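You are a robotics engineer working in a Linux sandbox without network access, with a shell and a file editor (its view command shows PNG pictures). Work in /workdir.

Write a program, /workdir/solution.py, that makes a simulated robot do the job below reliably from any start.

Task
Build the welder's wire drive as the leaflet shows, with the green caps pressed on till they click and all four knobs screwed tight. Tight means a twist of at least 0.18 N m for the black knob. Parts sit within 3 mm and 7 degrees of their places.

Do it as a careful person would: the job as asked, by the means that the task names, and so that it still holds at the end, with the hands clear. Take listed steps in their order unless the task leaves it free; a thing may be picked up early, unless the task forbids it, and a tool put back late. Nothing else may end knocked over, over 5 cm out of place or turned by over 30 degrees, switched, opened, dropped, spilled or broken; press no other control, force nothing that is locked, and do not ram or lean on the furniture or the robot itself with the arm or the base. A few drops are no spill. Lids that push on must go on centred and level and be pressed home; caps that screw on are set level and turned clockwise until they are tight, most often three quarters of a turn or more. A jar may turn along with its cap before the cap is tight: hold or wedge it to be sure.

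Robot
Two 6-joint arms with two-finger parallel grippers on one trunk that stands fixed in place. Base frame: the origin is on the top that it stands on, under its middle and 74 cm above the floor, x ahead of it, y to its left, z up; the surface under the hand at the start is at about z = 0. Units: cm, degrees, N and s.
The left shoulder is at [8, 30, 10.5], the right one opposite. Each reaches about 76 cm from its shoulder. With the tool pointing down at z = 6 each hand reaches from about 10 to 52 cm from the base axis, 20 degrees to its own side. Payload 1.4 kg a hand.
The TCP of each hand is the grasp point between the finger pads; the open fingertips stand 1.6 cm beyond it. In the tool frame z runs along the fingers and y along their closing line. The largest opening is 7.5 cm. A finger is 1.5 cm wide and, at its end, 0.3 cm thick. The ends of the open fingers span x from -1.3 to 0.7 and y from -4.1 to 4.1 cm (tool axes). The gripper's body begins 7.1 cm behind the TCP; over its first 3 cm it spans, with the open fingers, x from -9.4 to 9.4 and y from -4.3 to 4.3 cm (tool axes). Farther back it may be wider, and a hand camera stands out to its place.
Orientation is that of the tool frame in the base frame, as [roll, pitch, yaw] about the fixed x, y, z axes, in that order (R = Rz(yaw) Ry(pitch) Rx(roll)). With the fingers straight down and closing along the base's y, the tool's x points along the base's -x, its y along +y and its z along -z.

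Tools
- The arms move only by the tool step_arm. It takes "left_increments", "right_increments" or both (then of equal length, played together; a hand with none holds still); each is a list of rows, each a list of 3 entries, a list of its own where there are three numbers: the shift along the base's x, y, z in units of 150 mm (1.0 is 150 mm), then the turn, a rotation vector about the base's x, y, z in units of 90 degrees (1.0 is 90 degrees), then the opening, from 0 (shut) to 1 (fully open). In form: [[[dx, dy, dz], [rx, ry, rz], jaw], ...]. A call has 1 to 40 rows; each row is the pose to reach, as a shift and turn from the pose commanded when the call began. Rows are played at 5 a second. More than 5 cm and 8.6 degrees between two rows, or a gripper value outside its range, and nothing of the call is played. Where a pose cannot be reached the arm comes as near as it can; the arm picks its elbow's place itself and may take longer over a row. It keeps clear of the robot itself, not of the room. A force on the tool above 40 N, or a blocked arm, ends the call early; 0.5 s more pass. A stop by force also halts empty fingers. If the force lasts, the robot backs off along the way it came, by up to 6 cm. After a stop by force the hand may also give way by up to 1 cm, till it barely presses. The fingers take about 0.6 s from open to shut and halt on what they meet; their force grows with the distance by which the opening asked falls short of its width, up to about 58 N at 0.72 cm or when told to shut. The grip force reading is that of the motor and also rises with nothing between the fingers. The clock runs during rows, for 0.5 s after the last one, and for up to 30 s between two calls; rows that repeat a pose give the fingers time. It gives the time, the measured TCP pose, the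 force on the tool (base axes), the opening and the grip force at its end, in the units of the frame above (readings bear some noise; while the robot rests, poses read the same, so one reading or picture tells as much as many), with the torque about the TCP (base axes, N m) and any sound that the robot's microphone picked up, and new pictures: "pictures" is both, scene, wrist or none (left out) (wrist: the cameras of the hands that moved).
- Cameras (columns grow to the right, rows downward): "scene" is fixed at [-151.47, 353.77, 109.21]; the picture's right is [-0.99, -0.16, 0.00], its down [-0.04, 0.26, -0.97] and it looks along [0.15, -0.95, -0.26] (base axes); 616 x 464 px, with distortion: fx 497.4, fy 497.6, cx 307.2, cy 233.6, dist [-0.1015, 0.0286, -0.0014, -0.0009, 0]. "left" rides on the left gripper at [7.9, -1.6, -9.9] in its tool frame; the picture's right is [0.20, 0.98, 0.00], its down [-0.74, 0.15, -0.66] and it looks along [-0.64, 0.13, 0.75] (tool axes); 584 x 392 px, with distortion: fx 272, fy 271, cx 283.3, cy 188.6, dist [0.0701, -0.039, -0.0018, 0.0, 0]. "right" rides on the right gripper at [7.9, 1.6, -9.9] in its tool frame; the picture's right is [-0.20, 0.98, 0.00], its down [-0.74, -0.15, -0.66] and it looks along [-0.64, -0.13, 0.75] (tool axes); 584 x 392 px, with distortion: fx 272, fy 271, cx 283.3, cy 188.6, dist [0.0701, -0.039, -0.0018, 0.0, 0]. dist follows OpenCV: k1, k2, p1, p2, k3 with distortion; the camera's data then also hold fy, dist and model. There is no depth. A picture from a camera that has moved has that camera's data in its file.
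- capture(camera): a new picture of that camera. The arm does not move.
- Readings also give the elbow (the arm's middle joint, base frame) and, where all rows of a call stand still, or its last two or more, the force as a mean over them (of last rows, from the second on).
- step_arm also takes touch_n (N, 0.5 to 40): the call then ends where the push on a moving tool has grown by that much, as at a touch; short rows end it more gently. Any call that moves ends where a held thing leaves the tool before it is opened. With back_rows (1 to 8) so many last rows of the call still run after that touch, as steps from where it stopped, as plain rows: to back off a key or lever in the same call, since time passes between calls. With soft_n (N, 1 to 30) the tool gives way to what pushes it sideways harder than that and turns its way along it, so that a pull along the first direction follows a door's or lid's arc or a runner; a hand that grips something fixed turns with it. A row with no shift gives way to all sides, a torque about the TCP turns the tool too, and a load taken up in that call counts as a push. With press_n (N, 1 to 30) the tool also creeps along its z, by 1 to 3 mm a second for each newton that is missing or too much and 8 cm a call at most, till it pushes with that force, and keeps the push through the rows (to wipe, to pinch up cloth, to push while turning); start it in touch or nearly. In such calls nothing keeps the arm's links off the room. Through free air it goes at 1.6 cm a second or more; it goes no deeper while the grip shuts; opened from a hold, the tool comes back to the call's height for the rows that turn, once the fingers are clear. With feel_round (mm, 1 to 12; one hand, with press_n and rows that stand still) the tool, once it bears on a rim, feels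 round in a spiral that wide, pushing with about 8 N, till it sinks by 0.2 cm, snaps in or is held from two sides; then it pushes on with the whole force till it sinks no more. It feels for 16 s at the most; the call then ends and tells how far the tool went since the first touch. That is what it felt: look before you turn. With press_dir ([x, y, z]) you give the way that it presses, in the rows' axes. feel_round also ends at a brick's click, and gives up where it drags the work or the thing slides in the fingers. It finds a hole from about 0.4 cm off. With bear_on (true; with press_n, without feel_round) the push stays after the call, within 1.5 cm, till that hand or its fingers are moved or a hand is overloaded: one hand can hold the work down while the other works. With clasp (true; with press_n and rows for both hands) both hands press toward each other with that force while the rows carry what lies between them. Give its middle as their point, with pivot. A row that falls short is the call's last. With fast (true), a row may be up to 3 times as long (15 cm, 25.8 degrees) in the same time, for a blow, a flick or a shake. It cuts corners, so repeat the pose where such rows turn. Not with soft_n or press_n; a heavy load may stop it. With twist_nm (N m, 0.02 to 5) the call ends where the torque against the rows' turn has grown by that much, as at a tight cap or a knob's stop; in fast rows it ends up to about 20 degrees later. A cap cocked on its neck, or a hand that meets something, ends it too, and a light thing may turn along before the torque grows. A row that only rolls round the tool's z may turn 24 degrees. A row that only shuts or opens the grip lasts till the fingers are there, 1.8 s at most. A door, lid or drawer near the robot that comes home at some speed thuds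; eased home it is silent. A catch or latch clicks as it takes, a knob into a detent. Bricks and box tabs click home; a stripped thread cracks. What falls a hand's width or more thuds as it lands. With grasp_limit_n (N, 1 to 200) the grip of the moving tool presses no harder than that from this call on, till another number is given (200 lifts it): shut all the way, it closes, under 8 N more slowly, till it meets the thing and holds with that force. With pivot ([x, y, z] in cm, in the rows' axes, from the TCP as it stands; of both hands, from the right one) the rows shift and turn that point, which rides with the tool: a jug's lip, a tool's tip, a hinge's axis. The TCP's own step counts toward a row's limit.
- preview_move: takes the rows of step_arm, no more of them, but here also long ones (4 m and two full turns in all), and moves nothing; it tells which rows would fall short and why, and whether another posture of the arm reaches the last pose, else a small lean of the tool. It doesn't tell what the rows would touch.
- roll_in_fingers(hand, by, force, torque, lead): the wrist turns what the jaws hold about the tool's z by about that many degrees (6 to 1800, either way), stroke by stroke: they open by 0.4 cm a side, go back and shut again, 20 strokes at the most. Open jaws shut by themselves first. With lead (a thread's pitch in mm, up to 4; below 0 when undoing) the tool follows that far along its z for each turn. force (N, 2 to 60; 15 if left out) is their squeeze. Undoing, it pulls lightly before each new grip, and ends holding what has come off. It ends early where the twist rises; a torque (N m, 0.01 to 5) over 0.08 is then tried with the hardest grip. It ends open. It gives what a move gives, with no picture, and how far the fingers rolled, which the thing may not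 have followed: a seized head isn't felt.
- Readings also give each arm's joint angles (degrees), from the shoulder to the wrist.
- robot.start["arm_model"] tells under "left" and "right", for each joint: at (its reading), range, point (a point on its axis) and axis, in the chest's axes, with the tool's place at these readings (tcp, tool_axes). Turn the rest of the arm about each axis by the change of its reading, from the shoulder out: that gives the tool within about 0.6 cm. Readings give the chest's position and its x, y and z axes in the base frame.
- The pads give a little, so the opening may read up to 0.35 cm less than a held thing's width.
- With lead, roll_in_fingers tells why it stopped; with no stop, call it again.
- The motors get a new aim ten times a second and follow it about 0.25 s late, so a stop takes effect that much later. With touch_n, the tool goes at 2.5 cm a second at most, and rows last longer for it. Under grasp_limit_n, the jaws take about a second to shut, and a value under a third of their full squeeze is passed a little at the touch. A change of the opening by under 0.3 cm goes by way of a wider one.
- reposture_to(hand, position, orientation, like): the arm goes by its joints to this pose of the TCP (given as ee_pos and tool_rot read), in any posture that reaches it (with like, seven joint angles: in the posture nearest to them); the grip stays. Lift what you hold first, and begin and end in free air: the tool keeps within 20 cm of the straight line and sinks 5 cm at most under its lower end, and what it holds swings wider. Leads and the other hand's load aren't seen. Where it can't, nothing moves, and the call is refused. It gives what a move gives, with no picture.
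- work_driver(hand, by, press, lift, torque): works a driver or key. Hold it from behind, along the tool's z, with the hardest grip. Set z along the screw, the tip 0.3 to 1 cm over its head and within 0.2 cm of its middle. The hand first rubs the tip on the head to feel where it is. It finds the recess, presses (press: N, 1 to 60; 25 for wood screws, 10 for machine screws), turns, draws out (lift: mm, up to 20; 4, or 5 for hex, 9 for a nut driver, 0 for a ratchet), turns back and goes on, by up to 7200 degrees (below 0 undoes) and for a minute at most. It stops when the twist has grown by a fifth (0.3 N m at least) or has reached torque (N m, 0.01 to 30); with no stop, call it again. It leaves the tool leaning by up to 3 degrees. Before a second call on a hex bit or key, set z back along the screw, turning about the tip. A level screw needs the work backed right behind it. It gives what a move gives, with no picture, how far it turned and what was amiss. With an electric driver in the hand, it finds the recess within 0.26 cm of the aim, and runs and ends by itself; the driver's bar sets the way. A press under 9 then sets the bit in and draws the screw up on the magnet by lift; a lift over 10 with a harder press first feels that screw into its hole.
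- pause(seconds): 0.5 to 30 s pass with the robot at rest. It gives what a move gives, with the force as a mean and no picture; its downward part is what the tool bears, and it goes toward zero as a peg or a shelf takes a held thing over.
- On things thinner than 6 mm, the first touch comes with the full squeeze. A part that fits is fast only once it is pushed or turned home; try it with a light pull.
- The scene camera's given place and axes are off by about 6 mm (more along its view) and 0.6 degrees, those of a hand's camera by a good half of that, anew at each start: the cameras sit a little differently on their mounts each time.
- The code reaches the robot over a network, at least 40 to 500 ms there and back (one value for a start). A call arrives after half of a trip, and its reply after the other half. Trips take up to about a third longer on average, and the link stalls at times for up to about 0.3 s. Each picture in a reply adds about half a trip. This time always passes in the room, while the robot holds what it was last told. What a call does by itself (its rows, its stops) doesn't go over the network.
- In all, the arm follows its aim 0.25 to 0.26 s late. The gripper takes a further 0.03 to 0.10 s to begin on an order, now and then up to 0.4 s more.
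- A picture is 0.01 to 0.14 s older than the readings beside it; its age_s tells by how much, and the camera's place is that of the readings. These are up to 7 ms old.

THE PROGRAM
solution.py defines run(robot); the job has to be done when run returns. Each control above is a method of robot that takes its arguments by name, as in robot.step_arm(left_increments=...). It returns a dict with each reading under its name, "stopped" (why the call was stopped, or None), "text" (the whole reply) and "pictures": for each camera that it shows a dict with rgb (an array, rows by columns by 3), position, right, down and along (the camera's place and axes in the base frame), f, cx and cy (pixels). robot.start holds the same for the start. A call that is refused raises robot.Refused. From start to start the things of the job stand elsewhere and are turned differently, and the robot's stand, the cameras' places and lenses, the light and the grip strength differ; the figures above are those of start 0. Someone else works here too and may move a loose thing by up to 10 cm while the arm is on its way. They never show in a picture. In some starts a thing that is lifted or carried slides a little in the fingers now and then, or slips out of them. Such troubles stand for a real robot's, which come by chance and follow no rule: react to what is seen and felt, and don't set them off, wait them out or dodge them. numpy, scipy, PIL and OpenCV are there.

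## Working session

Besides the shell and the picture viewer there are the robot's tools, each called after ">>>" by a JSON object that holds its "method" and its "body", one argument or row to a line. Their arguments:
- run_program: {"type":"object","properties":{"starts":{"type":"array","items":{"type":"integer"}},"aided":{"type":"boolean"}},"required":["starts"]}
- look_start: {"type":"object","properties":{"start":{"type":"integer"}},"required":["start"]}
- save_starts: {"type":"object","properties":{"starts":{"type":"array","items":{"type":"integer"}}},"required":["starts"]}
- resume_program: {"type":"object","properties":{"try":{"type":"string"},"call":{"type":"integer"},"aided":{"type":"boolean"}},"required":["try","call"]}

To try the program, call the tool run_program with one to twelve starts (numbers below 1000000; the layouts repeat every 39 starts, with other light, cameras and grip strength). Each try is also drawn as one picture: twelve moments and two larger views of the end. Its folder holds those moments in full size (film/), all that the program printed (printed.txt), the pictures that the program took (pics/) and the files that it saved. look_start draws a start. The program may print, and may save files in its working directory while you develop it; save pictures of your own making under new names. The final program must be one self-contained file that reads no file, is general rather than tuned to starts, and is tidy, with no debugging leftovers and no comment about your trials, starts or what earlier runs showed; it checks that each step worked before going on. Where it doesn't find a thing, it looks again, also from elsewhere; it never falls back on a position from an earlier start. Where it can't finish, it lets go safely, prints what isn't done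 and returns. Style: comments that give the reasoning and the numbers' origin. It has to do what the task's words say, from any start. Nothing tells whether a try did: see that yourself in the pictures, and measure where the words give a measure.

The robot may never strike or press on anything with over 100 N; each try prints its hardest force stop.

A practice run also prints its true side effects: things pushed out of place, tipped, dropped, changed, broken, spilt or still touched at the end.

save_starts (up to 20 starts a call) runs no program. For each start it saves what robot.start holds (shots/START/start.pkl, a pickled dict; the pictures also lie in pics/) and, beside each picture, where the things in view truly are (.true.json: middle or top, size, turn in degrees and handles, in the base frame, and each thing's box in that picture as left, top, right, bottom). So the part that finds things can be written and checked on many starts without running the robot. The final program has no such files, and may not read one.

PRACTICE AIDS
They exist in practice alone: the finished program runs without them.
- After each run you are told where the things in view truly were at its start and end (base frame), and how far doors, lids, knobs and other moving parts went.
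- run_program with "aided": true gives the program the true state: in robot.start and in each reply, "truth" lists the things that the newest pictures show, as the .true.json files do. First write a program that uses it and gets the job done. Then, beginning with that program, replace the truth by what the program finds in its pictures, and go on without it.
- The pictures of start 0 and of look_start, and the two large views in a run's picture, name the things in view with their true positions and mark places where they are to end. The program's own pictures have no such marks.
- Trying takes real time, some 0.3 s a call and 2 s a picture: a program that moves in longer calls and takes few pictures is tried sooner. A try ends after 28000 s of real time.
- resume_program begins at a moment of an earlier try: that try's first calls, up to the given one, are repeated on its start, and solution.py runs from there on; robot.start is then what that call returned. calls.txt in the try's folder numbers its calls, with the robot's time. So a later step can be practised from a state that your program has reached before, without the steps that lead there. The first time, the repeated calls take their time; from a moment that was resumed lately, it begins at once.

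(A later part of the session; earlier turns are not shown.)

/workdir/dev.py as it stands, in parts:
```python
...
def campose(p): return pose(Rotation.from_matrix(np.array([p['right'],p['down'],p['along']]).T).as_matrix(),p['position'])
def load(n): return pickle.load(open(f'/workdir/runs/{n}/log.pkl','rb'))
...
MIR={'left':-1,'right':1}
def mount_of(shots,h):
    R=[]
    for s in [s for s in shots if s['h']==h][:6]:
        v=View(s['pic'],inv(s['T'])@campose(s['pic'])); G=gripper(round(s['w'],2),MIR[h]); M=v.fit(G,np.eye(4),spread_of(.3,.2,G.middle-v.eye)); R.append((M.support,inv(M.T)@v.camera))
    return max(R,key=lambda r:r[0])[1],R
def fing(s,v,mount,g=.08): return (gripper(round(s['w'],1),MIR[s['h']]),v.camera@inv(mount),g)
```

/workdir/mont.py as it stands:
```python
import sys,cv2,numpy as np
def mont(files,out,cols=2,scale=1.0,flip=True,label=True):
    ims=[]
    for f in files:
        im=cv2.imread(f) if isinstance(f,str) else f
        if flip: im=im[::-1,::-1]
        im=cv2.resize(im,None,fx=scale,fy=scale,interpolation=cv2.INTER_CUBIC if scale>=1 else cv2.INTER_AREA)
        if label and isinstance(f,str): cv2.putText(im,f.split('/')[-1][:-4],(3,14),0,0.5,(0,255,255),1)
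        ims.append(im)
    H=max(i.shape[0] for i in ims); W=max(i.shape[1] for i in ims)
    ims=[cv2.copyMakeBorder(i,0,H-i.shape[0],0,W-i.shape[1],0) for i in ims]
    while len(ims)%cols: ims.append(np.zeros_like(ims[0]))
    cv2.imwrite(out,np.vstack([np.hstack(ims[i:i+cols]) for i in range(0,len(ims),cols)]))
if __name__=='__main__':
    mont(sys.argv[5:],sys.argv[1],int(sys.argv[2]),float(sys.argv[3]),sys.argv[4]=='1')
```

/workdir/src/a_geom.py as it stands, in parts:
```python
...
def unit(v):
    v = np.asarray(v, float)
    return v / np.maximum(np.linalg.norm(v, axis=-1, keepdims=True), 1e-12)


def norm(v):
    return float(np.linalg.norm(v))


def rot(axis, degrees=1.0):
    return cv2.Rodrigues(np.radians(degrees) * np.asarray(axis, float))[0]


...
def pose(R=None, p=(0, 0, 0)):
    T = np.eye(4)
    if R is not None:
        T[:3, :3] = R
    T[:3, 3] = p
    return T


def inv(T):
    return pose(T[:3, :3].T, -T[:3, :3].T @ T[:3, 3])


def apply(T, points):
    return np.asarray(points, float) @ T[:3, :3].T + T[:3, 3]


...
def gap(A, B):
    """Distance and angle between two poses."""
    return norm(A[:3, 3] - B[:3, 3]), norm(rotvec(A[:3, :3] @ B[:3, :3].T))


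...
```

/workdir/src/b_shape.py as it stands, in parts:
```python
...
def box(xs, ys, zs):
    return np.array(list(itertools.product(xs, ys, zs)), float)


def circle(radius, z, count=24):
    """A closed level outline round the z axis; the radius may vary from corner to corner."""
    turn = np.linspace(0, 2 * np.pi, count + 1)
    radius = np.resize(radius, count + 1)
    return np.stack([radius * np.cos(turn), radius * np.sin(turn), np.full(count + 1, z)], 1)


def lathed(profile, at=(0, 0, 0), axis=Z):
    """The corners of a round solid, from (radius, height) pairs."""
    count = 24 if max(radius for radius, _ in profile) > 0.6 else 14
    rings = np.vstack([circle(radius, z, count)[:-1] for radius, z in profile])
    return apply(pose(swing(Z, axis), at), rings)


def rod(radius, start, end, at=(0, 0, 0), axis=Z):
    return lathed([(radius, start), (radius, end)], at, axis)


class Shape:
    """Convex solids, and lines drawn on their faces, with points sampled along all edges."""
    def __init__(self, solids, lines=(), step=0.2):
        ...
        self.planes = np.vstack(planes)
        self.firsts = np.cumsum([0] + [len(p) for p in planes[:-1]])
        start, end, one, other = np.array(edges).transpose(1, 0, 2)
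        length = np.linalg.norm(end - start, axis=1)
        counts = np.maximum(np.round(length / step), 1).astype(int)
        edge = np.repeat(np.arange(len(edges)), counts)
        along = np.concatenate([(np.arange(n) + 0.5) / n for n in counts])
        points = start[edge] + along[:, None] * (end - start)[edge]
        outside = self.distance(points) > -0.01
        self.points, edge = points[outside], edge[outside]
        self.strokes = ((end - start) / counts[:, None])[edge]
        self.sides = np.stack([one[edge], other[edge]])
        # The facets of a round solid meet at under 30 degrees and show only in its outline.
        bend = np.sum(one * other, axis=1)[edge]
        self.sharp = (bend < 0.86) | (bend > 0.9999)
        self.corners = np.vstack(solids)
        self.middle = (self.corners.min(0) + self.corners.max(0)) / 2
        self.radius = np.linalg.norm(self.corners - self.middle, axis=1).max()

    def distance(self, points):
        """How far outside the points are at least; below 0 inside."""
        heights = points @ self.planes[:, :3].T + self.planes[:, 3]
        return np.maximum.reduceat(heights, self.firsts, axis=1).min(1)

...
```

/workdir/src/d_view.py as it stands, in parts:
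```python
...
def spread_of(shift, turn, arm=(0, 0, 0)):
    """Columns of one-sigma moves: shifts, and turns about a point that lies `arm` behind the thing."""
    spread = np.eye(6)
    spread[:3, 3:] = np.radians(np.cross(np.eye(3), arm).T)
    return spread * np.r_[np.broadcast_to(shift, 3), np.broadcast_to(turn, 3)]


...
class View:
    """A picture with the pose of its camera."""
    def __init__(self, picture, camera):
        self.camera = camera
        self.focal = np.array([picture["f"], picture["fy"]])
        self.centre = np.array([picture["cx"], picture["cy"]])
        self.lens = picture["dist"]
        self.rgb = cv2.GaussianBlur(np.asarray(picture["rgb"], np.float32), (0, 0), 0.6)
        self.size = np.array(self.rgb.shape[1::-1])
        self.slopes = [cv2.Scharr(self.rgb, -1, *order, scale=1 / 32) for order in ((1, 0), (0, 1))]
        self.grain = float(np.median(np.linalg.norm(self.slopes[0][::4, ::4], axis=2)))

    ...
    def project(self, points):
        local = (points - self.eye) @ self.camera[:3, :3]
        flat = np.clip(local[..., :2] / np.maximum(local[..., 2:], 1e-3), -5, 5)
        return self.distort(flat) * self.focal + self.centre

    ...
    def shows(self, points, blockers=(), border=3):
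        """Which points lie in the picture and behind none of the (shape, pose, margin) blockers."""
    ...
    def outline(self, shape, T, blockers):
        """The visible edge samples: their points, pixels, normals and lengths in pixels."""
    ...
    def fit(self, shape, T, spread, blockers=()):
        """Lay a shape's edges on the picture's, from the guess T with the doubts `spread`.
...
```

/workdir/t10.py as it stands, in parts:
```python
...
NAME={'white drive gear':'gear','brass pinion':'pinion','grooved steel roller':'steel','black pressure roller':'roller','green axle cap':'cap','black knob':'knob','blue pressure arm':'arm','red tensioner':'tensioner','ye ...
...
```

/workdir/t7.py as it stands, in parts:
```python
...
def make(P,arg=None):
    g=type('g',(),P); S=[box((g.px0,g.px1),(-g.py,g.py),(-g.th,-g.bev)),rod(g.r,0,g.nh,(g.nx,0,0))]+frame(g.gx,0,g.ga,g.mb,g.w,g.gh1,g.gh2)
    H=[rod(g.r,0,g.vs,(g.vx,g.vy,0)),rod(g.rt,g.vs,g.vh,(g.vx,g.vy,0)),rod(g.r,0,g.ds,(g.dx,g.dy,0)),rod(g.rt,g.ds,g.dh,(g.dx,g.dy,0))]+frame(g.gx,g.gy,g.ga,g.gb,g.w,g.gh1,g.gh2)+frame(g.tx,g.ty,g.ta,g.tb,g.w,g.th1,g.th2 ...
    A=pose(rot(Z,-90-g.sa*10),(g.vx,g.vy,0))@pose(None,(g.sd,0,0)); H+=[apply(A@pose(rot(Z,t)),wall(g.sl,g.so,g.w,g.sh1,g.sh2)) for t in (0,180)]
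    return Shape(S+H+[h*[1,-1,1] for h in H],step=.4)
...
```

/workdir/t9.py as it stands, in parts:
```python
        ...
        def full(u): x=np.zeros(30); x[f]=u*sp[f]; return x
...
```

View /workdir/pics/m.png

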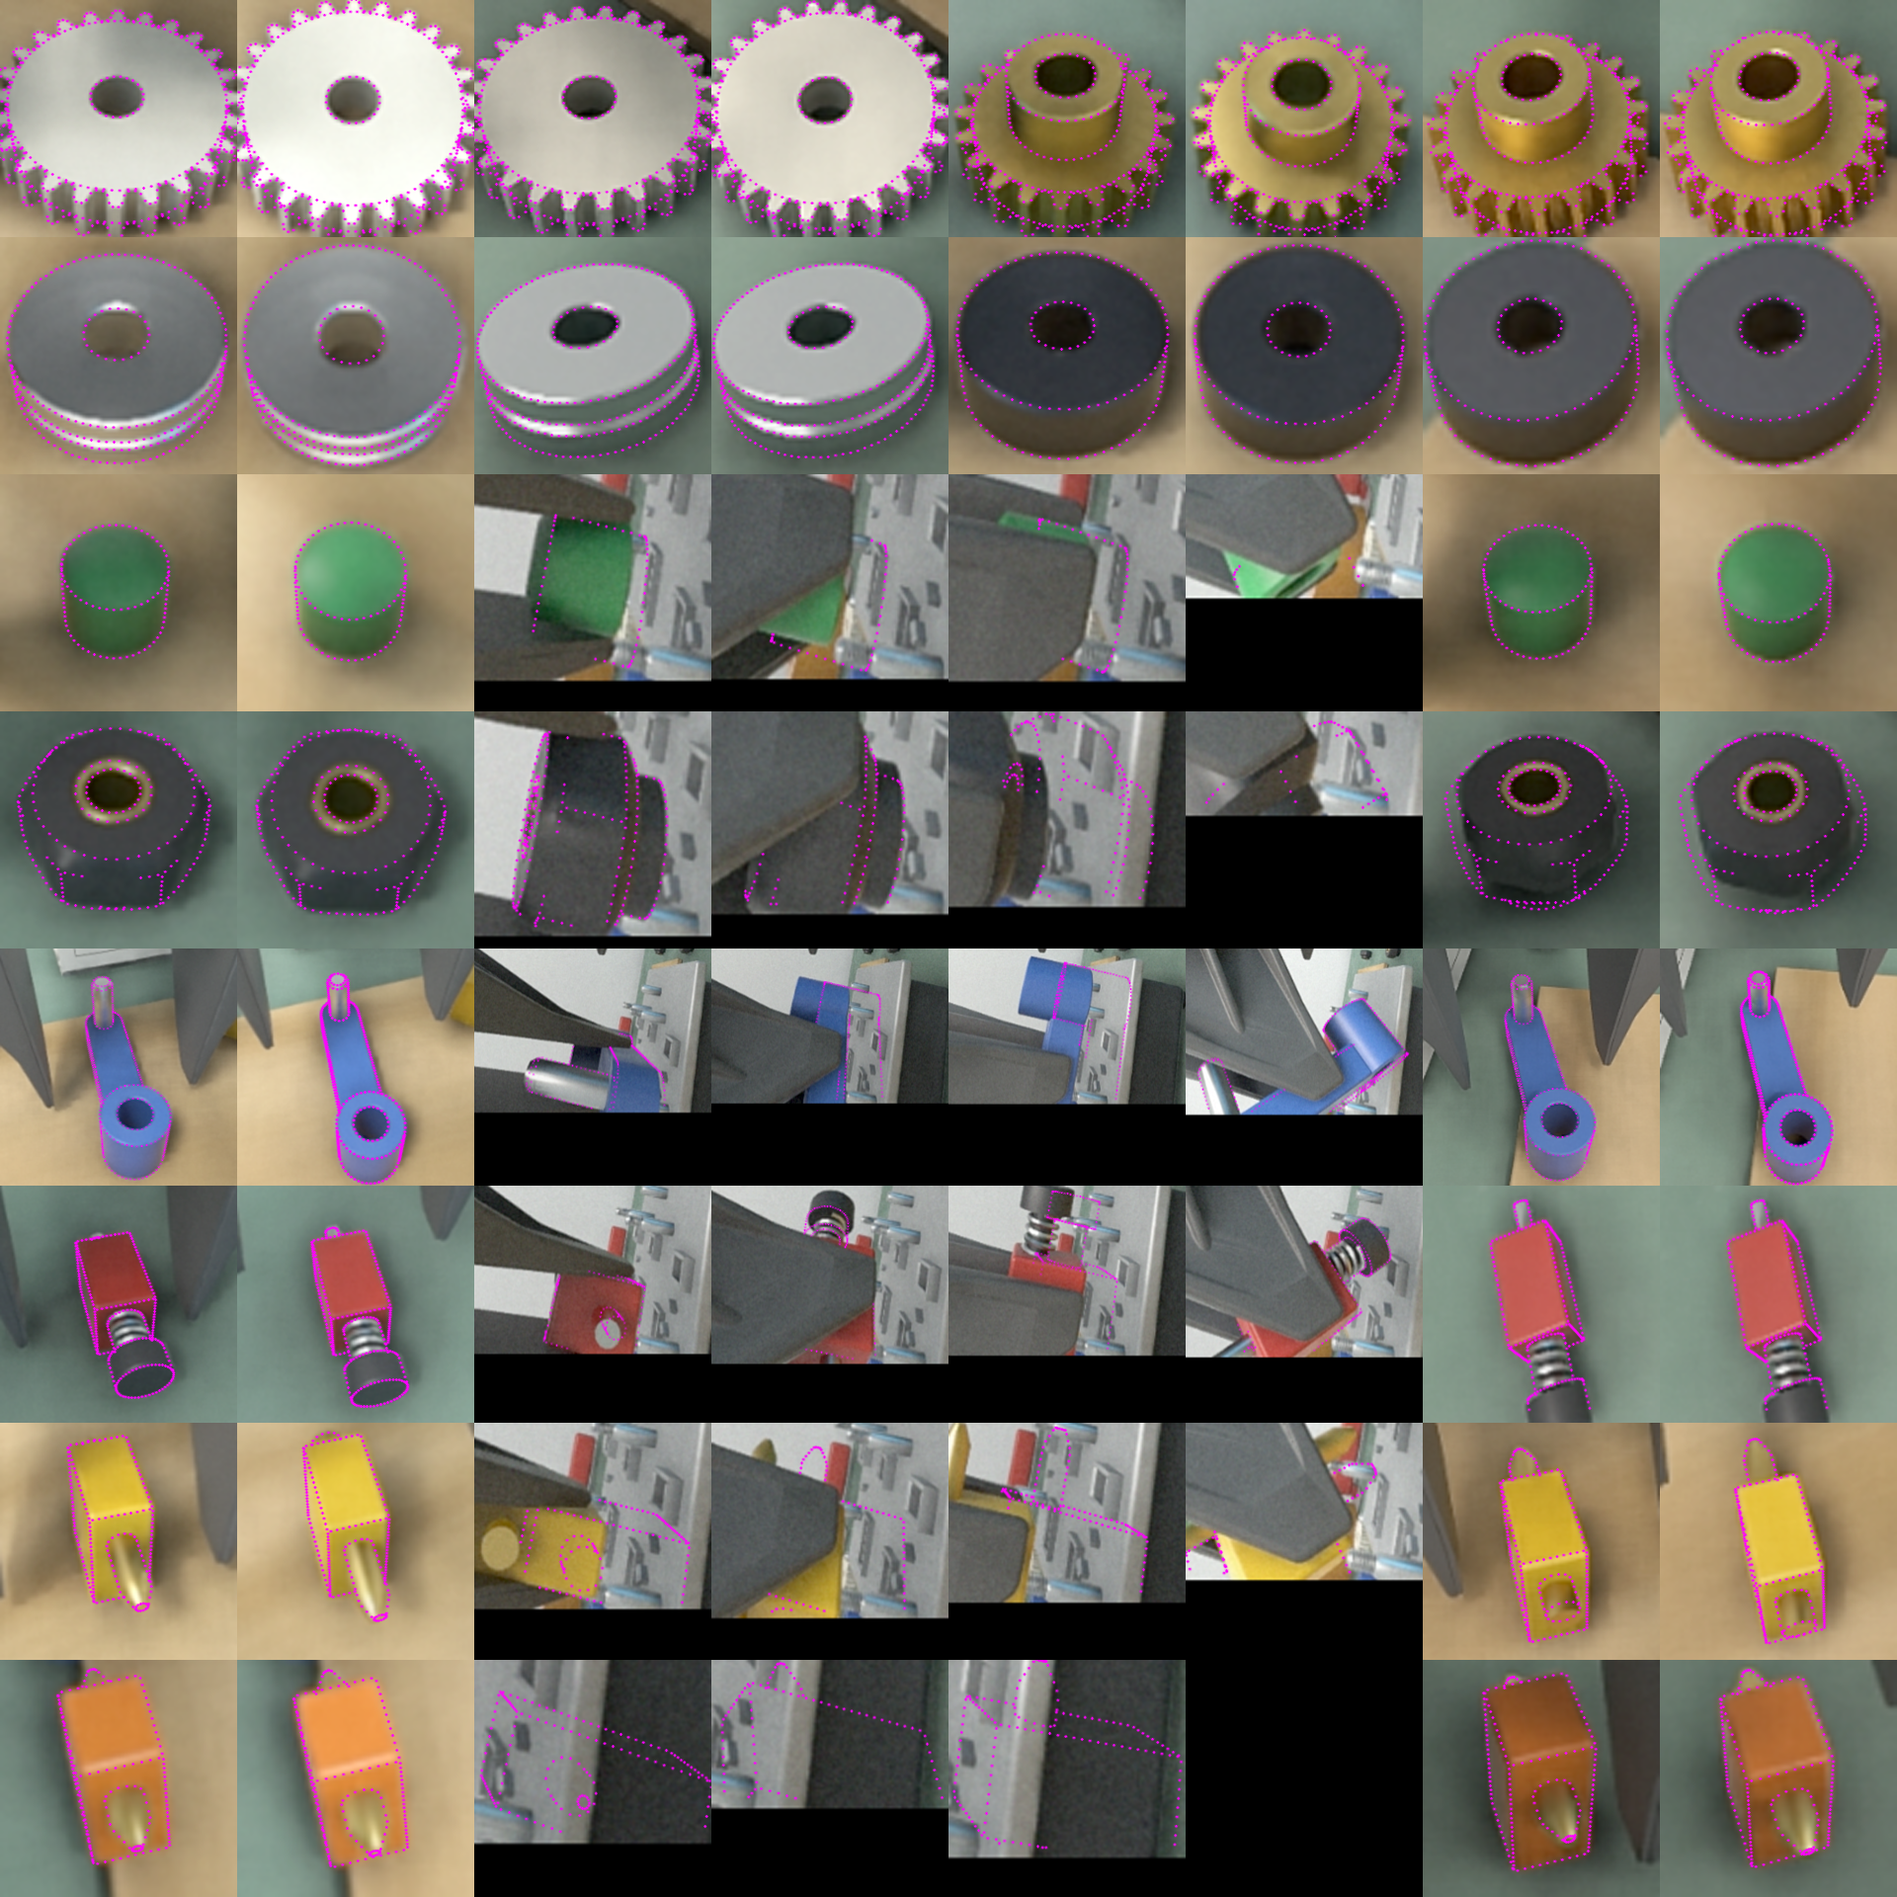

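```bash
cd /workdir; cat > t11.py <<'E'
from dev import *
import t7,t10
S=t7.make(t7.P); D=[]
for run in ['008_start%d'%i for i in (0,8,18,7,23,5)]+['005_start2','005_start12']:
    log,shots,start=load(run); by=[t['centre'][1] for s in shots for t in s['truth'] if t['name']=='wire drive body'][0]; B=pose(None,(31.75,by,6.25))
    for h in MIR:
        if not [s for s in shots if s['h']==h]: continue
        mt,R=mount_of(shots,h); last=np.eye(4)
        for s in shots:
            if s['h']==h and (s['tag']=='body' or run[2]=='5') and gap(last,s['T'])[0]>2:
                last=s['T']; v=View(s['pic'],s['T']@mt); bl=[fing(s,v,mt)]; ab=apply(B,S.middle); M=v.fit(S,B,spread_of(.6,2.5,ab-s['T'][:3,3]),bl); M=v.fit(S,M.T,spread_of(.3,2),bl)
                if M.support>.35: D.append(dict(s,cam=B@inv(M.T)@v.camera,mt=mt,run=run,B=B))
pickle.dump(D,open('posed.pkl','wb')); print(len(D))
C=[]
for s in D:
    v=View(s['pic'],s['cam'])
    for t in s['truth']:
        c=np.array(t['centre'])
        if t['name']=='black knob' and v.shows(c+circle(1.5,0,6),[fing(s,v,s['mt']),(S,s['B'],0)]).all():
            g=np.stack(np.meshgrid(np.linspace(-2,2,240),np.linspace(2,-2,240)),-1); px=v.project(c+np.dstack([g,np.full((240,240),.6)])).astype('f')
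            C.append((norm(c-v.eye)-(8 if t['tilt']>30 else 0),(255*(cv2.remap(s['pic']['rgb'],px,None,cv2.INTER_CUBIC)[:,:,::-1]/255.)**.6).astype('uint8')))
C.sort(key=lambda c:c[0]); mont([c[1] for c in C[:14]],'pics/m.png',7,1,False)
E
python t11.py
```

```text
144
```

View /workdir/pics/m.png

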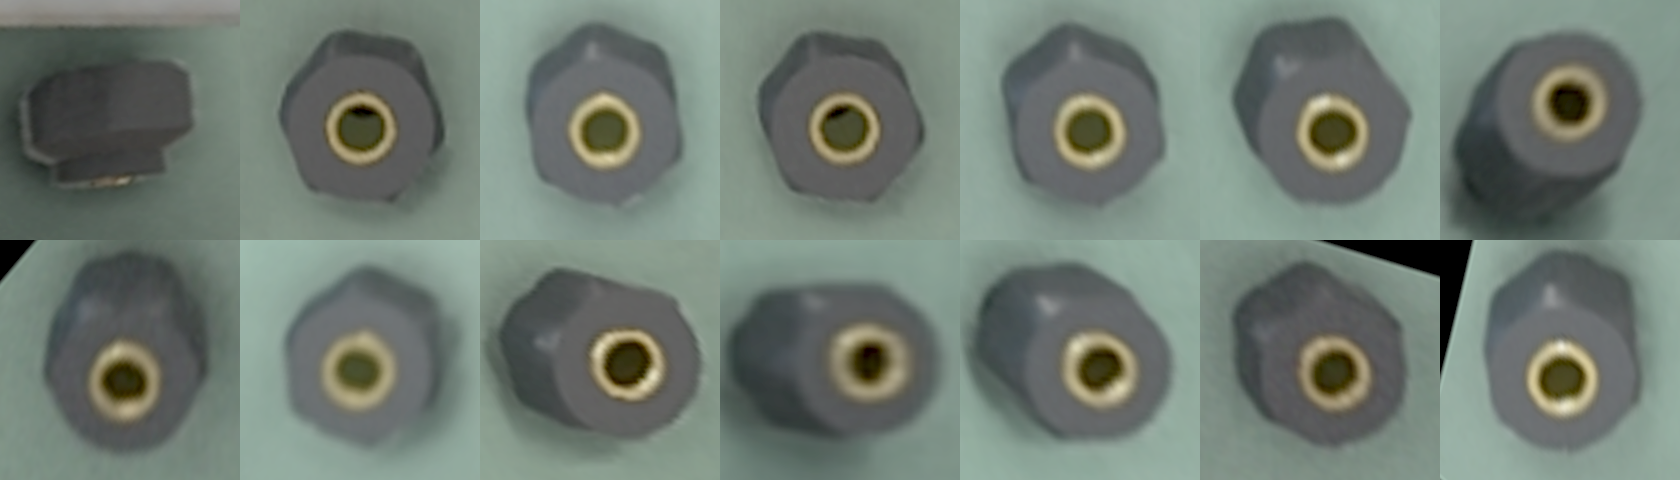

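```bash
cd /workdir; python - <<'E'
s=open('src/b_shape.py').read()
s=s.replace('''        outside = self.distance(points) > -0.01
        self.points, edge = points[outside], edge[outside]
''','''        # An edge does not show where it is buried, or where another solid carries a face on flush.
        out, across = unit(one + other)[edge], unit(one - other)[edge]
        buried, covered, left, right = (self.distance(points + 0.02 * way) < -0.005
                                        for way in (0, out, across, -across))
        shown = ~buried & (covered | ~(left | right))
        self.points, edge = points[shown], edge[shown]
''')
open('src/b_shape.py','w').write(s)
E
cat > src/c_models.py <<'E'


# ----------------------------------------------------------------------------
# The gripper, measured from its outline in the hand cameras. The left one mirrors the right.
# ----------------------------------------------------------------------------
BLADE = np.vstack([box((-0.43, 0.63), (0, 0.26), [1.4]), box((-1.53, 0.62), (0, 0.48), [0.24]),
                   box((-2.46, 0.6), (0, 0.71), [-1.15])])
HEEL = np.vstack([BLADE[-4:], (-6.34, 0.35, -4.74), (-4.6, 2.2, -5.5), (-5.1, 1, -6.5)])
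FINGERS = {
    1: [BLADE, np.vstack([HEEL, (0.61, 2.51, -5.5), (0.62, 0.43, -6.23), box((-5.1, 0.62), [2.49], [-6.23])]),
        box((-8, -2.8), (0, 2.5), (-7.8, -6.8))],
    -1: [BLADE, np.vstack([HEEL, (0.58, 2.33, -5), (0.36, 0.43, -6.93), box((-5.1, 0.36), [2.52], [-6.93])]),
         box((-1.79, 0.64), (-3.53, 1), (-7.3, -6.46))]}
RAIL = box((-8, 0.23), (-3.61, 3.61), (-9.7, -7.22))


@functools.lru_cache(maxsize=None)
def gripper(width, mirror):
    """The fingers at an opening, with their rail. Black on black, they show only in outline."""
    solids = [(solid + width / 2 * Y) * [1, side, 1] for side in FINGERS for solid in FINGERS[side]]
    shape = Shape([solid * [1, mirror, 1] for solid in solids + [RAIL]], step=0.3)
    shape.sharp[:] = False
    return shape


# ----------------------------------------------------------------------------
# The drive's body, measured in pictures. Its frame: the middle of the plate's top, x to the back.
# ----------------------------------------------------------------------------
PLATE_HEIGHT = 6.25
DRIVE_POST, PIVOT_POST, PINION_POST = np.array([(-2.44, 3.6, 0), (3.96, 8.21, 0), (-4.96, 0, 0)])
TENSIONER_FRAME, OUTER_FRAME, MIDDLE_FRAME = np.array([(4.68, 3.6, 0), (-0.54, 8, 0), (-0.54, 0, 0)])
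ARM_HEADING = -123.0
SHOULDER, POST_TOP, PINION_POST_TOP = 2.55, 3.64, 2.21


def ledge(half_length, inner, height):
    """A bar along x at y = inner, whose top slopes inward as a lead-in."""
    return np.vstack([box((-half_length, half_length), [inner], (0, height - 0.16)),
                      box((-half_length, half_length), [inner + 0.27], (0, height))])


def frame(at, half_x, half_y, height):
    bars = [ledge(half_x, half_y - 0.27, height), ledge(half_y, half_x - 0.27, height)]
    return [apply(pose(rot(Z, 90 * n), at), bars[n % 2]) for n in range(4)]


def body_solids():
    side = frame(OUTER_FRAME, 0.95, 1.35, 0.72) + frame(TENSIONER_FRAME, 1.67, 1.16, 0.46)
    for post in DRIVE_POST, PIVOT_POST:
        side += [rod(0.485, 0, SHOULDER, post), rod(0.37, SHOULDER, POST_TOP, post)]
    for turn in 0, 180:
        stop = pose(rot(Z, ARM_HEADING), PIVOT_POST) @ pose(rot(Z, turn), 2.2 * X)
        side.append(apply(stop, ledge(0.4, 0.9, 0.52)))
    middle = [box((-7.96, 7.94), (-10.45, 10.45), (-0.81, -0.1)), rod(0.485, 0, PINION_POST_TOP, PINION_POST)]
    return middle + frame(MIDDLE_FRAME, 0.95, 1.05, 0.72) + side + [solid * [1, -1, 1] for solid in side]


BODY = Shape(body_solids(), step=0.4)


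# ----------------------------------------------------------------------------
# The parts, measured likewise. Each stands upright on the origin, as it will sit on the body.
# ----------------------------------------------------------------------------
def bore(radius, top):
    return [(circle(radius, top), Z), (circle(radius, 0), -Z)]


def toothed(count, radius):
    root = radius - 0.29
    tooth = np.vstack([box([root - 0.04], (-0.16, 0.16), (0, 1.2)), box([radius], (-0.09, 0.09), (0, 1.2))])
    return [rod(root, 0, 1.2)] + [tooth @ rot(Z, 360 * n / count) for n in range(count)]


def nose(start, end, axis):
    return lathed([(0.29, start), (0.29, end - 0.4), (0.1, end)], 1.86 * Z, axis)


SHAPES = {
    "gear": Shape(toothed(24, 2.35), bore(0.53, 1.2)),
    "pinion": Shape(toothed(20, 1.95) + [rod(1.0, 1.2, 2.4)], bore(0.53, 2.4)),
    "arm": Shape([rod(1.1, 0, 2.5), np.vstack([box([0.5], (-0.8, 0.8), (0, 1.2)), rod(0.8, 0, 1.2, 5.5 * X)]),
                  lathed([(0.4, 1.2), (0.4, 3.23), (0.31, 3.35)], 5.5 * X)], bore(0.56, 2.5)),
    "tensioner": Shape([box((-1.33, 1.33), (-0.8, 0.8), (0, 2.05)), rod(0.22, -2.5, -1.33, 0.7 * Z, X),
                        rod(0.48, 1.33, 2.4, 1.31 * Z, X), rod(0.72, 2.4, 3.15, 1.31 * Z, X)]),
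    "yellow": Shape([box((-1, 1), (-0.6, 0.6), (0, 2.7)), rod(0.31, -1.55, -1, 1.86 * Z, X), nose(1, 2.47, X)]),
    "orange": Shape([box((-0.7, 0.7), (-0.6, 0.6), (0, 2.7)), nose(0.7, 1.5, X), nose(0.7, 1.5, -X)]),
    "steel": Shape([rod(1.85, 0, 0.46), rod(1.55, 0.1, 1.1), rod(1.85, 0.74, 1.2)], bore(0.56, 1.2)),
    "roller": Shape([rod(1.5, 0, 1.2)], bore(0.455, 1.2)),
    "cap": Shape([lathed([(0.8, 0), (0.8, 1.3), (0.4, 1.4)])], bore(0.4, 0)[1:]),
    "knob": Shape([rod(0.89, 0, 0.5), np.vstack([circle(radius, z, 28)[:-1] for radius, z in (
        (1.15, 0.5), ((1.4, 1.31, 1.27, 1.31), 0.68), ((1.4, 1.31, 1.27, 1.31), 1.55), (1.15, 1.8))])],
        bore(0.39, 1.8) + bore(0.55, 1.8))}
E
python - <<'E'
s=open('/workdir/src/d_view.py').read()
s=s.replace('''        self.rgb = cv2.GaussianBlur(np.asarray(picture["rgb"], np.float32), (0, 0), 0.6)
''','''        self.rgb = cv2.GaussianBlur(255 * (np.asarray(picture["rgb"], np.float32) / 255) ** GAMMA, (0, 0), 0.6)
''')
s+="GAMMA=1.0\n"
open('/workdir/src/d_view.py','w').write(s)
E
cat > t12.py <<'E'
from dev import *
import dev
from t10 import NAME
D=pickle.load(open('posed.pkl','rb'))
for g in (1.0,1.6,2.2):
    dev.GAMMA=g; R={k:[] for k in SHAPES}
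    for s in D:
        v=View(s['pic'],s['cam']); bl=[fing(s,v,s['mt']),(BODY,s['B'],0)]
        bl[0]=(bl[0][0],bl[0][1]@pose(None,(.1,0,.2)),.08)
        v.camera=s['B']@inv(v.fit(BODY,s['B'],spread_of(.1,1),bl[:1]).T)@v.camera
        for t in s['truth']:
            c=np.array(t['centre']); n=NAME.get(t['name'])
            if n and t['tilt']<2 and norm(c-v.eye)<34 and v.shows(c+circle(SHAPES[n].radius,0,6),bl).all():
                S=SHAPES[n]; T=pose(rot(Z,t['yaw']+(90 if n=='tensioner' else 0)),c)@pose(None,-S.middle); r=unit(c-v.eye)
                M=v.fit(S,T,spread_of(.15,.1),bl); M=v.fit(S,M.T,np.c_[spread_of(.05,(.1,.1,1)),np.r_[r,0,0,0]],bl); d=apply(M.T,S.middle)-c
                R[n].append([d@r/norm(c-v.eye)*100,*(d-r*(d@r)),d[2],M.support])
    print('gamma',g)
    for n,r in R.items():
        r=np.array(r); print(f'{n:10}',len(r),np.median(r,0),1.48*np.median(abs(r-np.median(r,0)),0))
E
time python t12.py
```

```text
gamma 1.0
gear       24 [-7.41  0.02 -0.01  0.01  1.81  0.6 ] [0.44 0.08 0.02 0.02 0.26 0.06]
pinion     0 nan nan
arm        5 [ 1.89  0.02 -0.01  0.   -0.39  0.65] [0.56 0.04 0.03 0.03 0.11 0.02]
tensioner  7 [ 2.13 -0.    0.01  0.03 -0.46  0.5 ] [0.51 0.08 0.02 0.02 0.1  0.03]
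yellow     18 [ 2.96  0.07  0.01  0.01 -0.59  0.55] [1.17 0.07 0.02 0.05 0.24 0.06]
orange     5 [ 3.11  0.07  0.02  0.01 -0.7   0.55] [0.26 0.04 0.07 0.04 0.3  0.04]
steel      17 [ 0.81  0.02  0.02  0.02 -0.19  0.59] [0.73 0.06 0.05 0.02 0.2  0.03]
roller     13 [ 1.59  0.03  0.01  0.02 -0.39  0.75] [0.78 0.03 0.04 0.01 0.2  0.1 ]
cap        20 [ 2.58  0.02 -0.02 -0.01 -0.58  0.63] [0.86 0.04 0.03 0.03 0.16 0.05]
knob       39 [-2.23  0.04 -0.03  0.01  0.59  0.59] [0.68 0.07 0.09 0.04 0.18 0.03]
gamma 1.6
gear       24 [-7.44  0.02 -0.    0.02  1.78  0.63] [0.64 0.09 0.03 0.03 0.24 0.06]
pinion     0 nan nan
arm        5 [ 1.33  0.05  0.03  0.07 -0.14  0.66] [0.6  0.07 0.05 0.07 0.14 0.03]
tensioner  6 [ 1.94 -0.03  0.02  0.03 -0.45  0.48] [0.31 0.06 0.01 0.02 0.1  0.04]
yellow     18 [ 2.8   0.06  0.01  0.01 -0.6   0.55] [0.85 0.07 0.02 0.03 0.22 0.06]
orange     4 [ 3.47  0.06 -0.03  0.02 -0.69  0.56] [0.65 0.03 0.09 0.03 0.31 0.03]
steel      17 [ 0.95  0.01  0.02  0.02 -0.22  0.61] [1.05 0.07 0.03 0.02 0.25 0.04]
roller     13 [ 0.76  0.01  0.03  0.02 -0.18  0.73] [0.75 0.02 0.03 0.02 0.1  0.13]
cap        20 [ 1.83  0.   -0.01 -0.   -0.39  0.65] [0.74 0.05 0.04 0.03 0.18 0.05]
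knob       39 [-2.85  0.04 -0.02  0.02  0.72  0.57] [0.53 0.08 0.08 0.04 0.14 0.03]
gamma 2.2
gear       23 [-7.23  0.02  0.    0.02  1.74  0.61] [0.8  0.09 0.02 0.03 0.24 0.05]
pinion     0 nan nan
arm        5 [ 1.24  0.06  0.04  0.09 -0.11  0.63] [0.6  0.07 0.04 0.06 0.24 0.04]
tensioner  6 [ 2.24 -0.04  0.03  0.03 -0.51  0.43] [1.2  0.07 0.01 0.03 0.35 0.02]
yellow     18 [ 3.16  0.06  0.01  0.01 -0.67  0.55] [0.96 0.07 0.03 0.03 0.27 0.05]
orange     4 [ 3.62  0.06 -0.03  0.02 -0.73  0.58] [1.34 0.04 0.06 0.03 0.46 0.03]
steel      17 [ 1.11 -0.01  0.03  0.03 -0.23  0.6 ] [1.3  0.07 0.03 0.03 0.35 0.03]
roller     13 [ 0.1   0.    0.04  0.02 -0.02  0.64] [0.84 0.03 0.02 0.02 0.15 0.17]
cap        20 [ 1.33 -0.    0.    0.   -0.28  0.62] [0.82 0.06 0.03 0.03 0.17 0.07]
knob       39 [-3.31  0.04 -0.03  0.02  0.83  0.52] [0.52 0.07 0.07 0.03 0.15 0.06]
numpy/_core/fromnumeric.py:3860: RuntimeWarning: Mean of empty slice.
  return _methods._mean(a, axis=axis, dtype=dtype,
numpy/_core/_methods.py:144: RuntimeWarning: invalid value encountered in scalar divide
  ret = ret.dtype.type(ret / rcount)

real	0m25.001s
user	0m24.697s
sys	0m0.300s
```

```bash
cd /workdir; python - <<'E'
s=open('/workdir/src/d_view.py').read()
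s=s.replace('255 * (np.asarray(picture["rgb"], np.float32) / 255) ** GAMMA','np.asarray(picture["rgb"], np.float32)').replace("GAMMA=1.0\n","")
open('/workdir/src/d_view.py','w').write(s)
s=open('/workdir/src/c_models.py').read()
s=s.replace('toothed(24, 2.35), bore(0.53, 1.2)','toothed(24, 2.54), bore(0.54, 1.2)').replace('toothed(20, 1.95) + [rod(1.0, 1.2, 2.4)], bore(0.53, 2.4)','toothed(20, 2.12) + [rod(1.09, 1.2, 2.38)], bore(0.55, 2.38)').replace('radius - 0.29','radius - 0.31').replace('(-0.16, 0.16)','(-0.18, 0.18)').replace('(-0.09, 0.09)','(-0.1, 0.1)')
s=s.replace('(1.4, 1.31, 1.27, 1.31)','(1.43, 1.34, 1.3, 1.34)').replace('box((-1, 1), (-0.6, 0.6), (0, 2.7)), rod(0.31, -1.55, -1, 1.86 * Z, X), nose(1, 2.47, X)','box((-0.97, 0.97), (-0.57, 0.57), (0, 2.66)), rod(0.3, -1.5, -0.97, 1.86 * Z, X), nose(0.97, 2.45, X)').replace('box((-0.7, 0.7), (-0.6, 0.6), (0, 2.7)), nose(0.7, 1.5, X), nose(0.7, 1.5, -X)','box((-0.67, 0.67), (-0.57, 0.57), (0, 2.66)), nose(0.67, 1.48, X), nose(0.67, 1.48, -X)').replace('box((-1.33, 1.33), (-0.8, 0.8), (0, 2.05)), rod(0.22, -2.5, -1.33,','box((-1.29, 1.29), (-0.78, 0.78), (0, 2)), rod(0.22, -2.5, -1.29,').replace('rod(0.48, 1.33, 2.4','rod(0.48, 1.29, 2.4').replace('(0.8, 0), (0.8, 1.3), (0.4, 1.4)','(0.785, 0), (0.785, 1.27), (0.4, 1.38)')
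open('/workdir/src/c_models.py','w').write(s)
E
cat > t13.py <<'E'
from dev import *
import json
from t10 import NAME
COL=dict(gear=(200,200,200),pinion=(0,130,160),steel=(255,200,0),roller=(0,0,0),cap=(0,200,0),knob=(120,0,120),arm=(255,0,0),tensioner=(0,0,255),yellow=(0,230,255),orange=(0,120,255),mat=(90,140,90),wood=(150,150,255),finger=(255,0,255))
R=[]; tiles={k:[] for k in SHAPES}
for st in range(40):
    start=pickle.load(open(f'shots/{st}/start.pkl','rb'))
    for h in MIR:
        p=start['pictures'][h]; v=View(p,campose(p)); L=np.log(v.rgb+4); a=L[...,0]-L[...,1]; b=L[...,2]-L[...,1]
        mat=(a<-.12)&(a>-.5)&(b<.05)&(b>-.35)&(L[...,1]>3.8); mat[230:]=0; wood=(a>.08)&(a<.4)&(b<-.25)&(b>-.8)
        if mat.sum()<3000: continue
        m=np.median(L[mat],0); R.append(('mat',m,m)); R.append(('finger',np.median(L[370:385,250:350].reshape(-1,3),0),m))
        if wood.sum()>3000: R.append(('wood',np.median(L[wood],0),m))
        for t in json.load(open(f'shots/{st}/pics/000_{h}.true.json'))['things']:
            n=NAME.get(t['name']); 
            if not n: continue
            x0,y0,x1,y1=t['box']; c=np.array([x0+x1,y0+y1])/2
            if not (y1<135 or (x1<45 or x0>540)) or x0<2 or y0<2 or x1>581: continue
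            r=max(2,min(x1-x0,y1-y0)//5); c=c.astype(int); R.append((n,np.median(L[c[1]-r:c[1]+r+1,c[0]-r:c[0]+r+1].reshape(-1,3),0),m))
            tiles[n].append(cv2.resize(cv2.getRectSubPix(np.ascontiguousarray(p['rgb'][:,:,::-1]),(int(max(x1-x0,y1-y0)*1.2),)*2,tuple(c.astype(float))),(70,70))[::-1,::-1])
im=np.full((560,1680,3),255,'uint8'); M0=np.median([r[1] for r in R if r[0]=='mat'],0)
for n,l,m in R:
    k=l-m+M0
    for off,x,y in ((0,l[0]-l[1],l[2]-l[1]),(560,k[0]-k[1],k[2]-k[1]),(1120,(k[0]-k[2])*.7,(l-m).mean()-.3)): cv2.circle(im,(int(off+230+x*170),int(200-y*170)),2,COL[n],-1)
for n in COL:
    K=np.array([l-m+M0 for nn,l,m in R if nn==n]); K0=np.array([l for nn,l,m in R if nn==n]); P=lambda x:np.percentile(x,[5,50,95])
    print(f'{n:10}',len(K),'raw',P(K0[:,0]-K0[:,1]),P(K0[:,2]-K0[:,1]),'wb',P(K[:,0]-K[:,1]),P(K[:,2]-K[:,1]),'G',P(K[:,1]-M0[1]))
T=np.vstack([np.hstack((t+[t[0]*0]*24)[:24]) for t in tiles.values()]); cv2.imwrite('pics/m.png',np.vstack([im,T]))
E
python t13.py
```

```text
Traceback (most recent call last):
  File "/workdir/t13.py", line 17, in <module>
    x0,y0,x1,y1=t['box']; c=np.array([x0+x1,y0+y1])/2
                ~^^^^^^^
KeyError: 'box'
```

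View /workdir/pics/m.png

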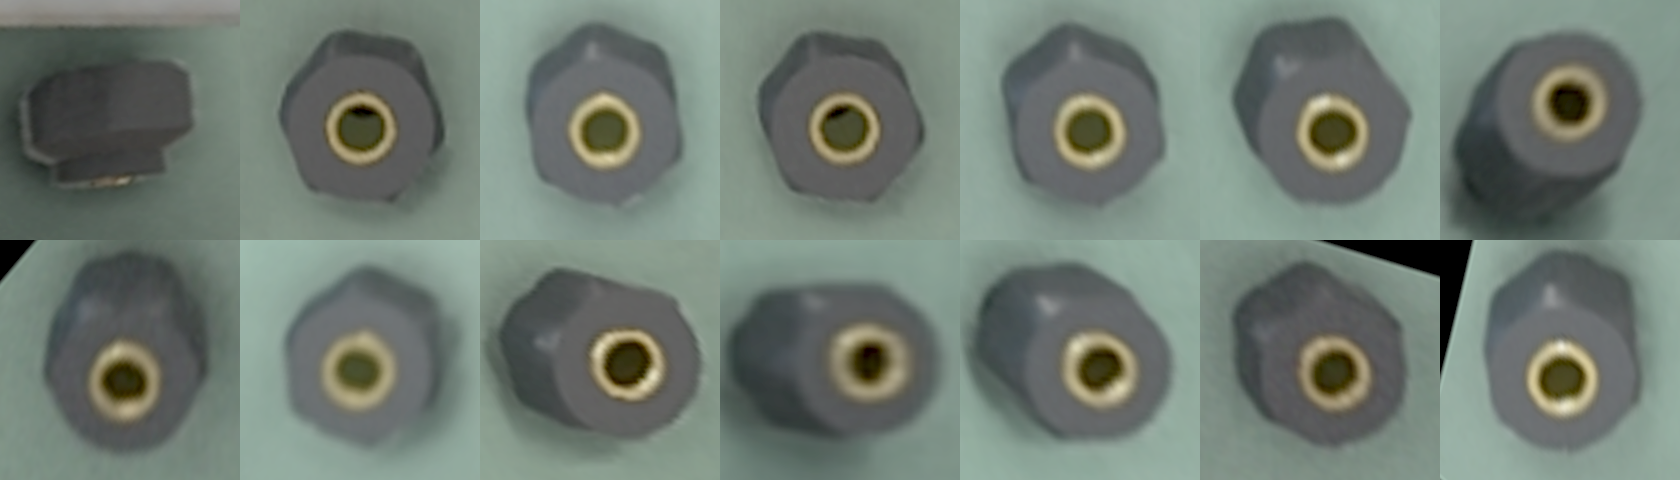

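```bash
cd /workdir; rm pics/m.png; sed -i "s/if not n: continue/if not n or 'box' not in t: continue/" t13.py; python t13.py
```

```text
gear       5 raw [-0.01 -0.    0.01] [-0.04 -0.01 -0.  ] wb [-0.03 -0.    0.05] [-0.03  0.02  0.03] G [0.29 0.47 0.66]
pinion     3 raw [0.16 0.17 0.27] [-0.79 -0.72 -0.66] wb [0.14 0.17 0.26] [-0.76 -0.74 -0.64] G [-0.21 -0.    0.23]
steel      4 raw [-0.07 -0.04 -0.03] [-0.02  0.02  0.07] wb [-0.07 -0.02 -0.  ] [0.   0.01 0.04] G [-0.29  0.04  0.48]
roller     4 raw [-0.09 -0.06 -0.01] [0.07 0.11 0.15] wb [-0.07 -0.03 -0.01] [0.09 0.1  0.12] G [-1.12 -0.82 -0.47]
cap        5 raw [-0.88 -0.78 -0.73] [-0.54 -0.51 -0.5 ] wb [-0.84 -0.79 -0.71] [-0.54 -0.52 -0.47] G [0.05 0.16 0.37]
knob       10 raw [-0.05  0.01  0.11] [-0.3  -0.06 -0.01] wb [-0.02  0.02  0.14] [-0.27 -0.04  0.  ] G [-0.96 -0.72 -0.44]
arm        2 raw [-0.36 -0.34 -0.32] [0.51 0.54 0.57] wb [-0.34 -0.33 -0.32] [0.53 0.55 0.57] G [-0.32 -0.21 -0.11]
tensioner  3 raw [1.1  1.12 1.13] [-0.18 -0.18 -0.16] wb [1.09 1.1  1.16] [-0.12 -0.12 -0.11] G [-0.69 -0.69 -0.45]
yellow     4 raw [0.06 0.15 0.24] [-1.35 -0.99 -0.79] wb [0.07 0.17 0.24] [-1.36 -0.98 -0.83] G [-0.04  0.13  0.34]
orange     2 raw [0.52 0.55 0.58] [-0.77 -0.73 -0.69] wb [0.54 0.57 0.6 ] [-0.79 -0.73 -0.68] G [-0.26 -0.11  0.03]
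mat        79 raw [-0.25 -0.2  -0.15] [-0.15 -0.11 -0.05] wb [-0.19 -0.19 -0.19] [-0.09 -0.09 -0.09] G [0. 0. 0.]
wood       74 raw [0.15 0.18 0.32] [-0.48 -0.36 -0.3 ] wb [0.16 0.2  0.33] [-0.46 -0.35 -0.3 ] G [-0.19  0.17  0.33]
finger     79 raw [-0.12 -0.05  0.01] [-0.02  0.03  0.07] wb [-0.11 -0.04  0.02] [0.   0.04 0.08] G [-1.31 -0.63 -0.41]
```

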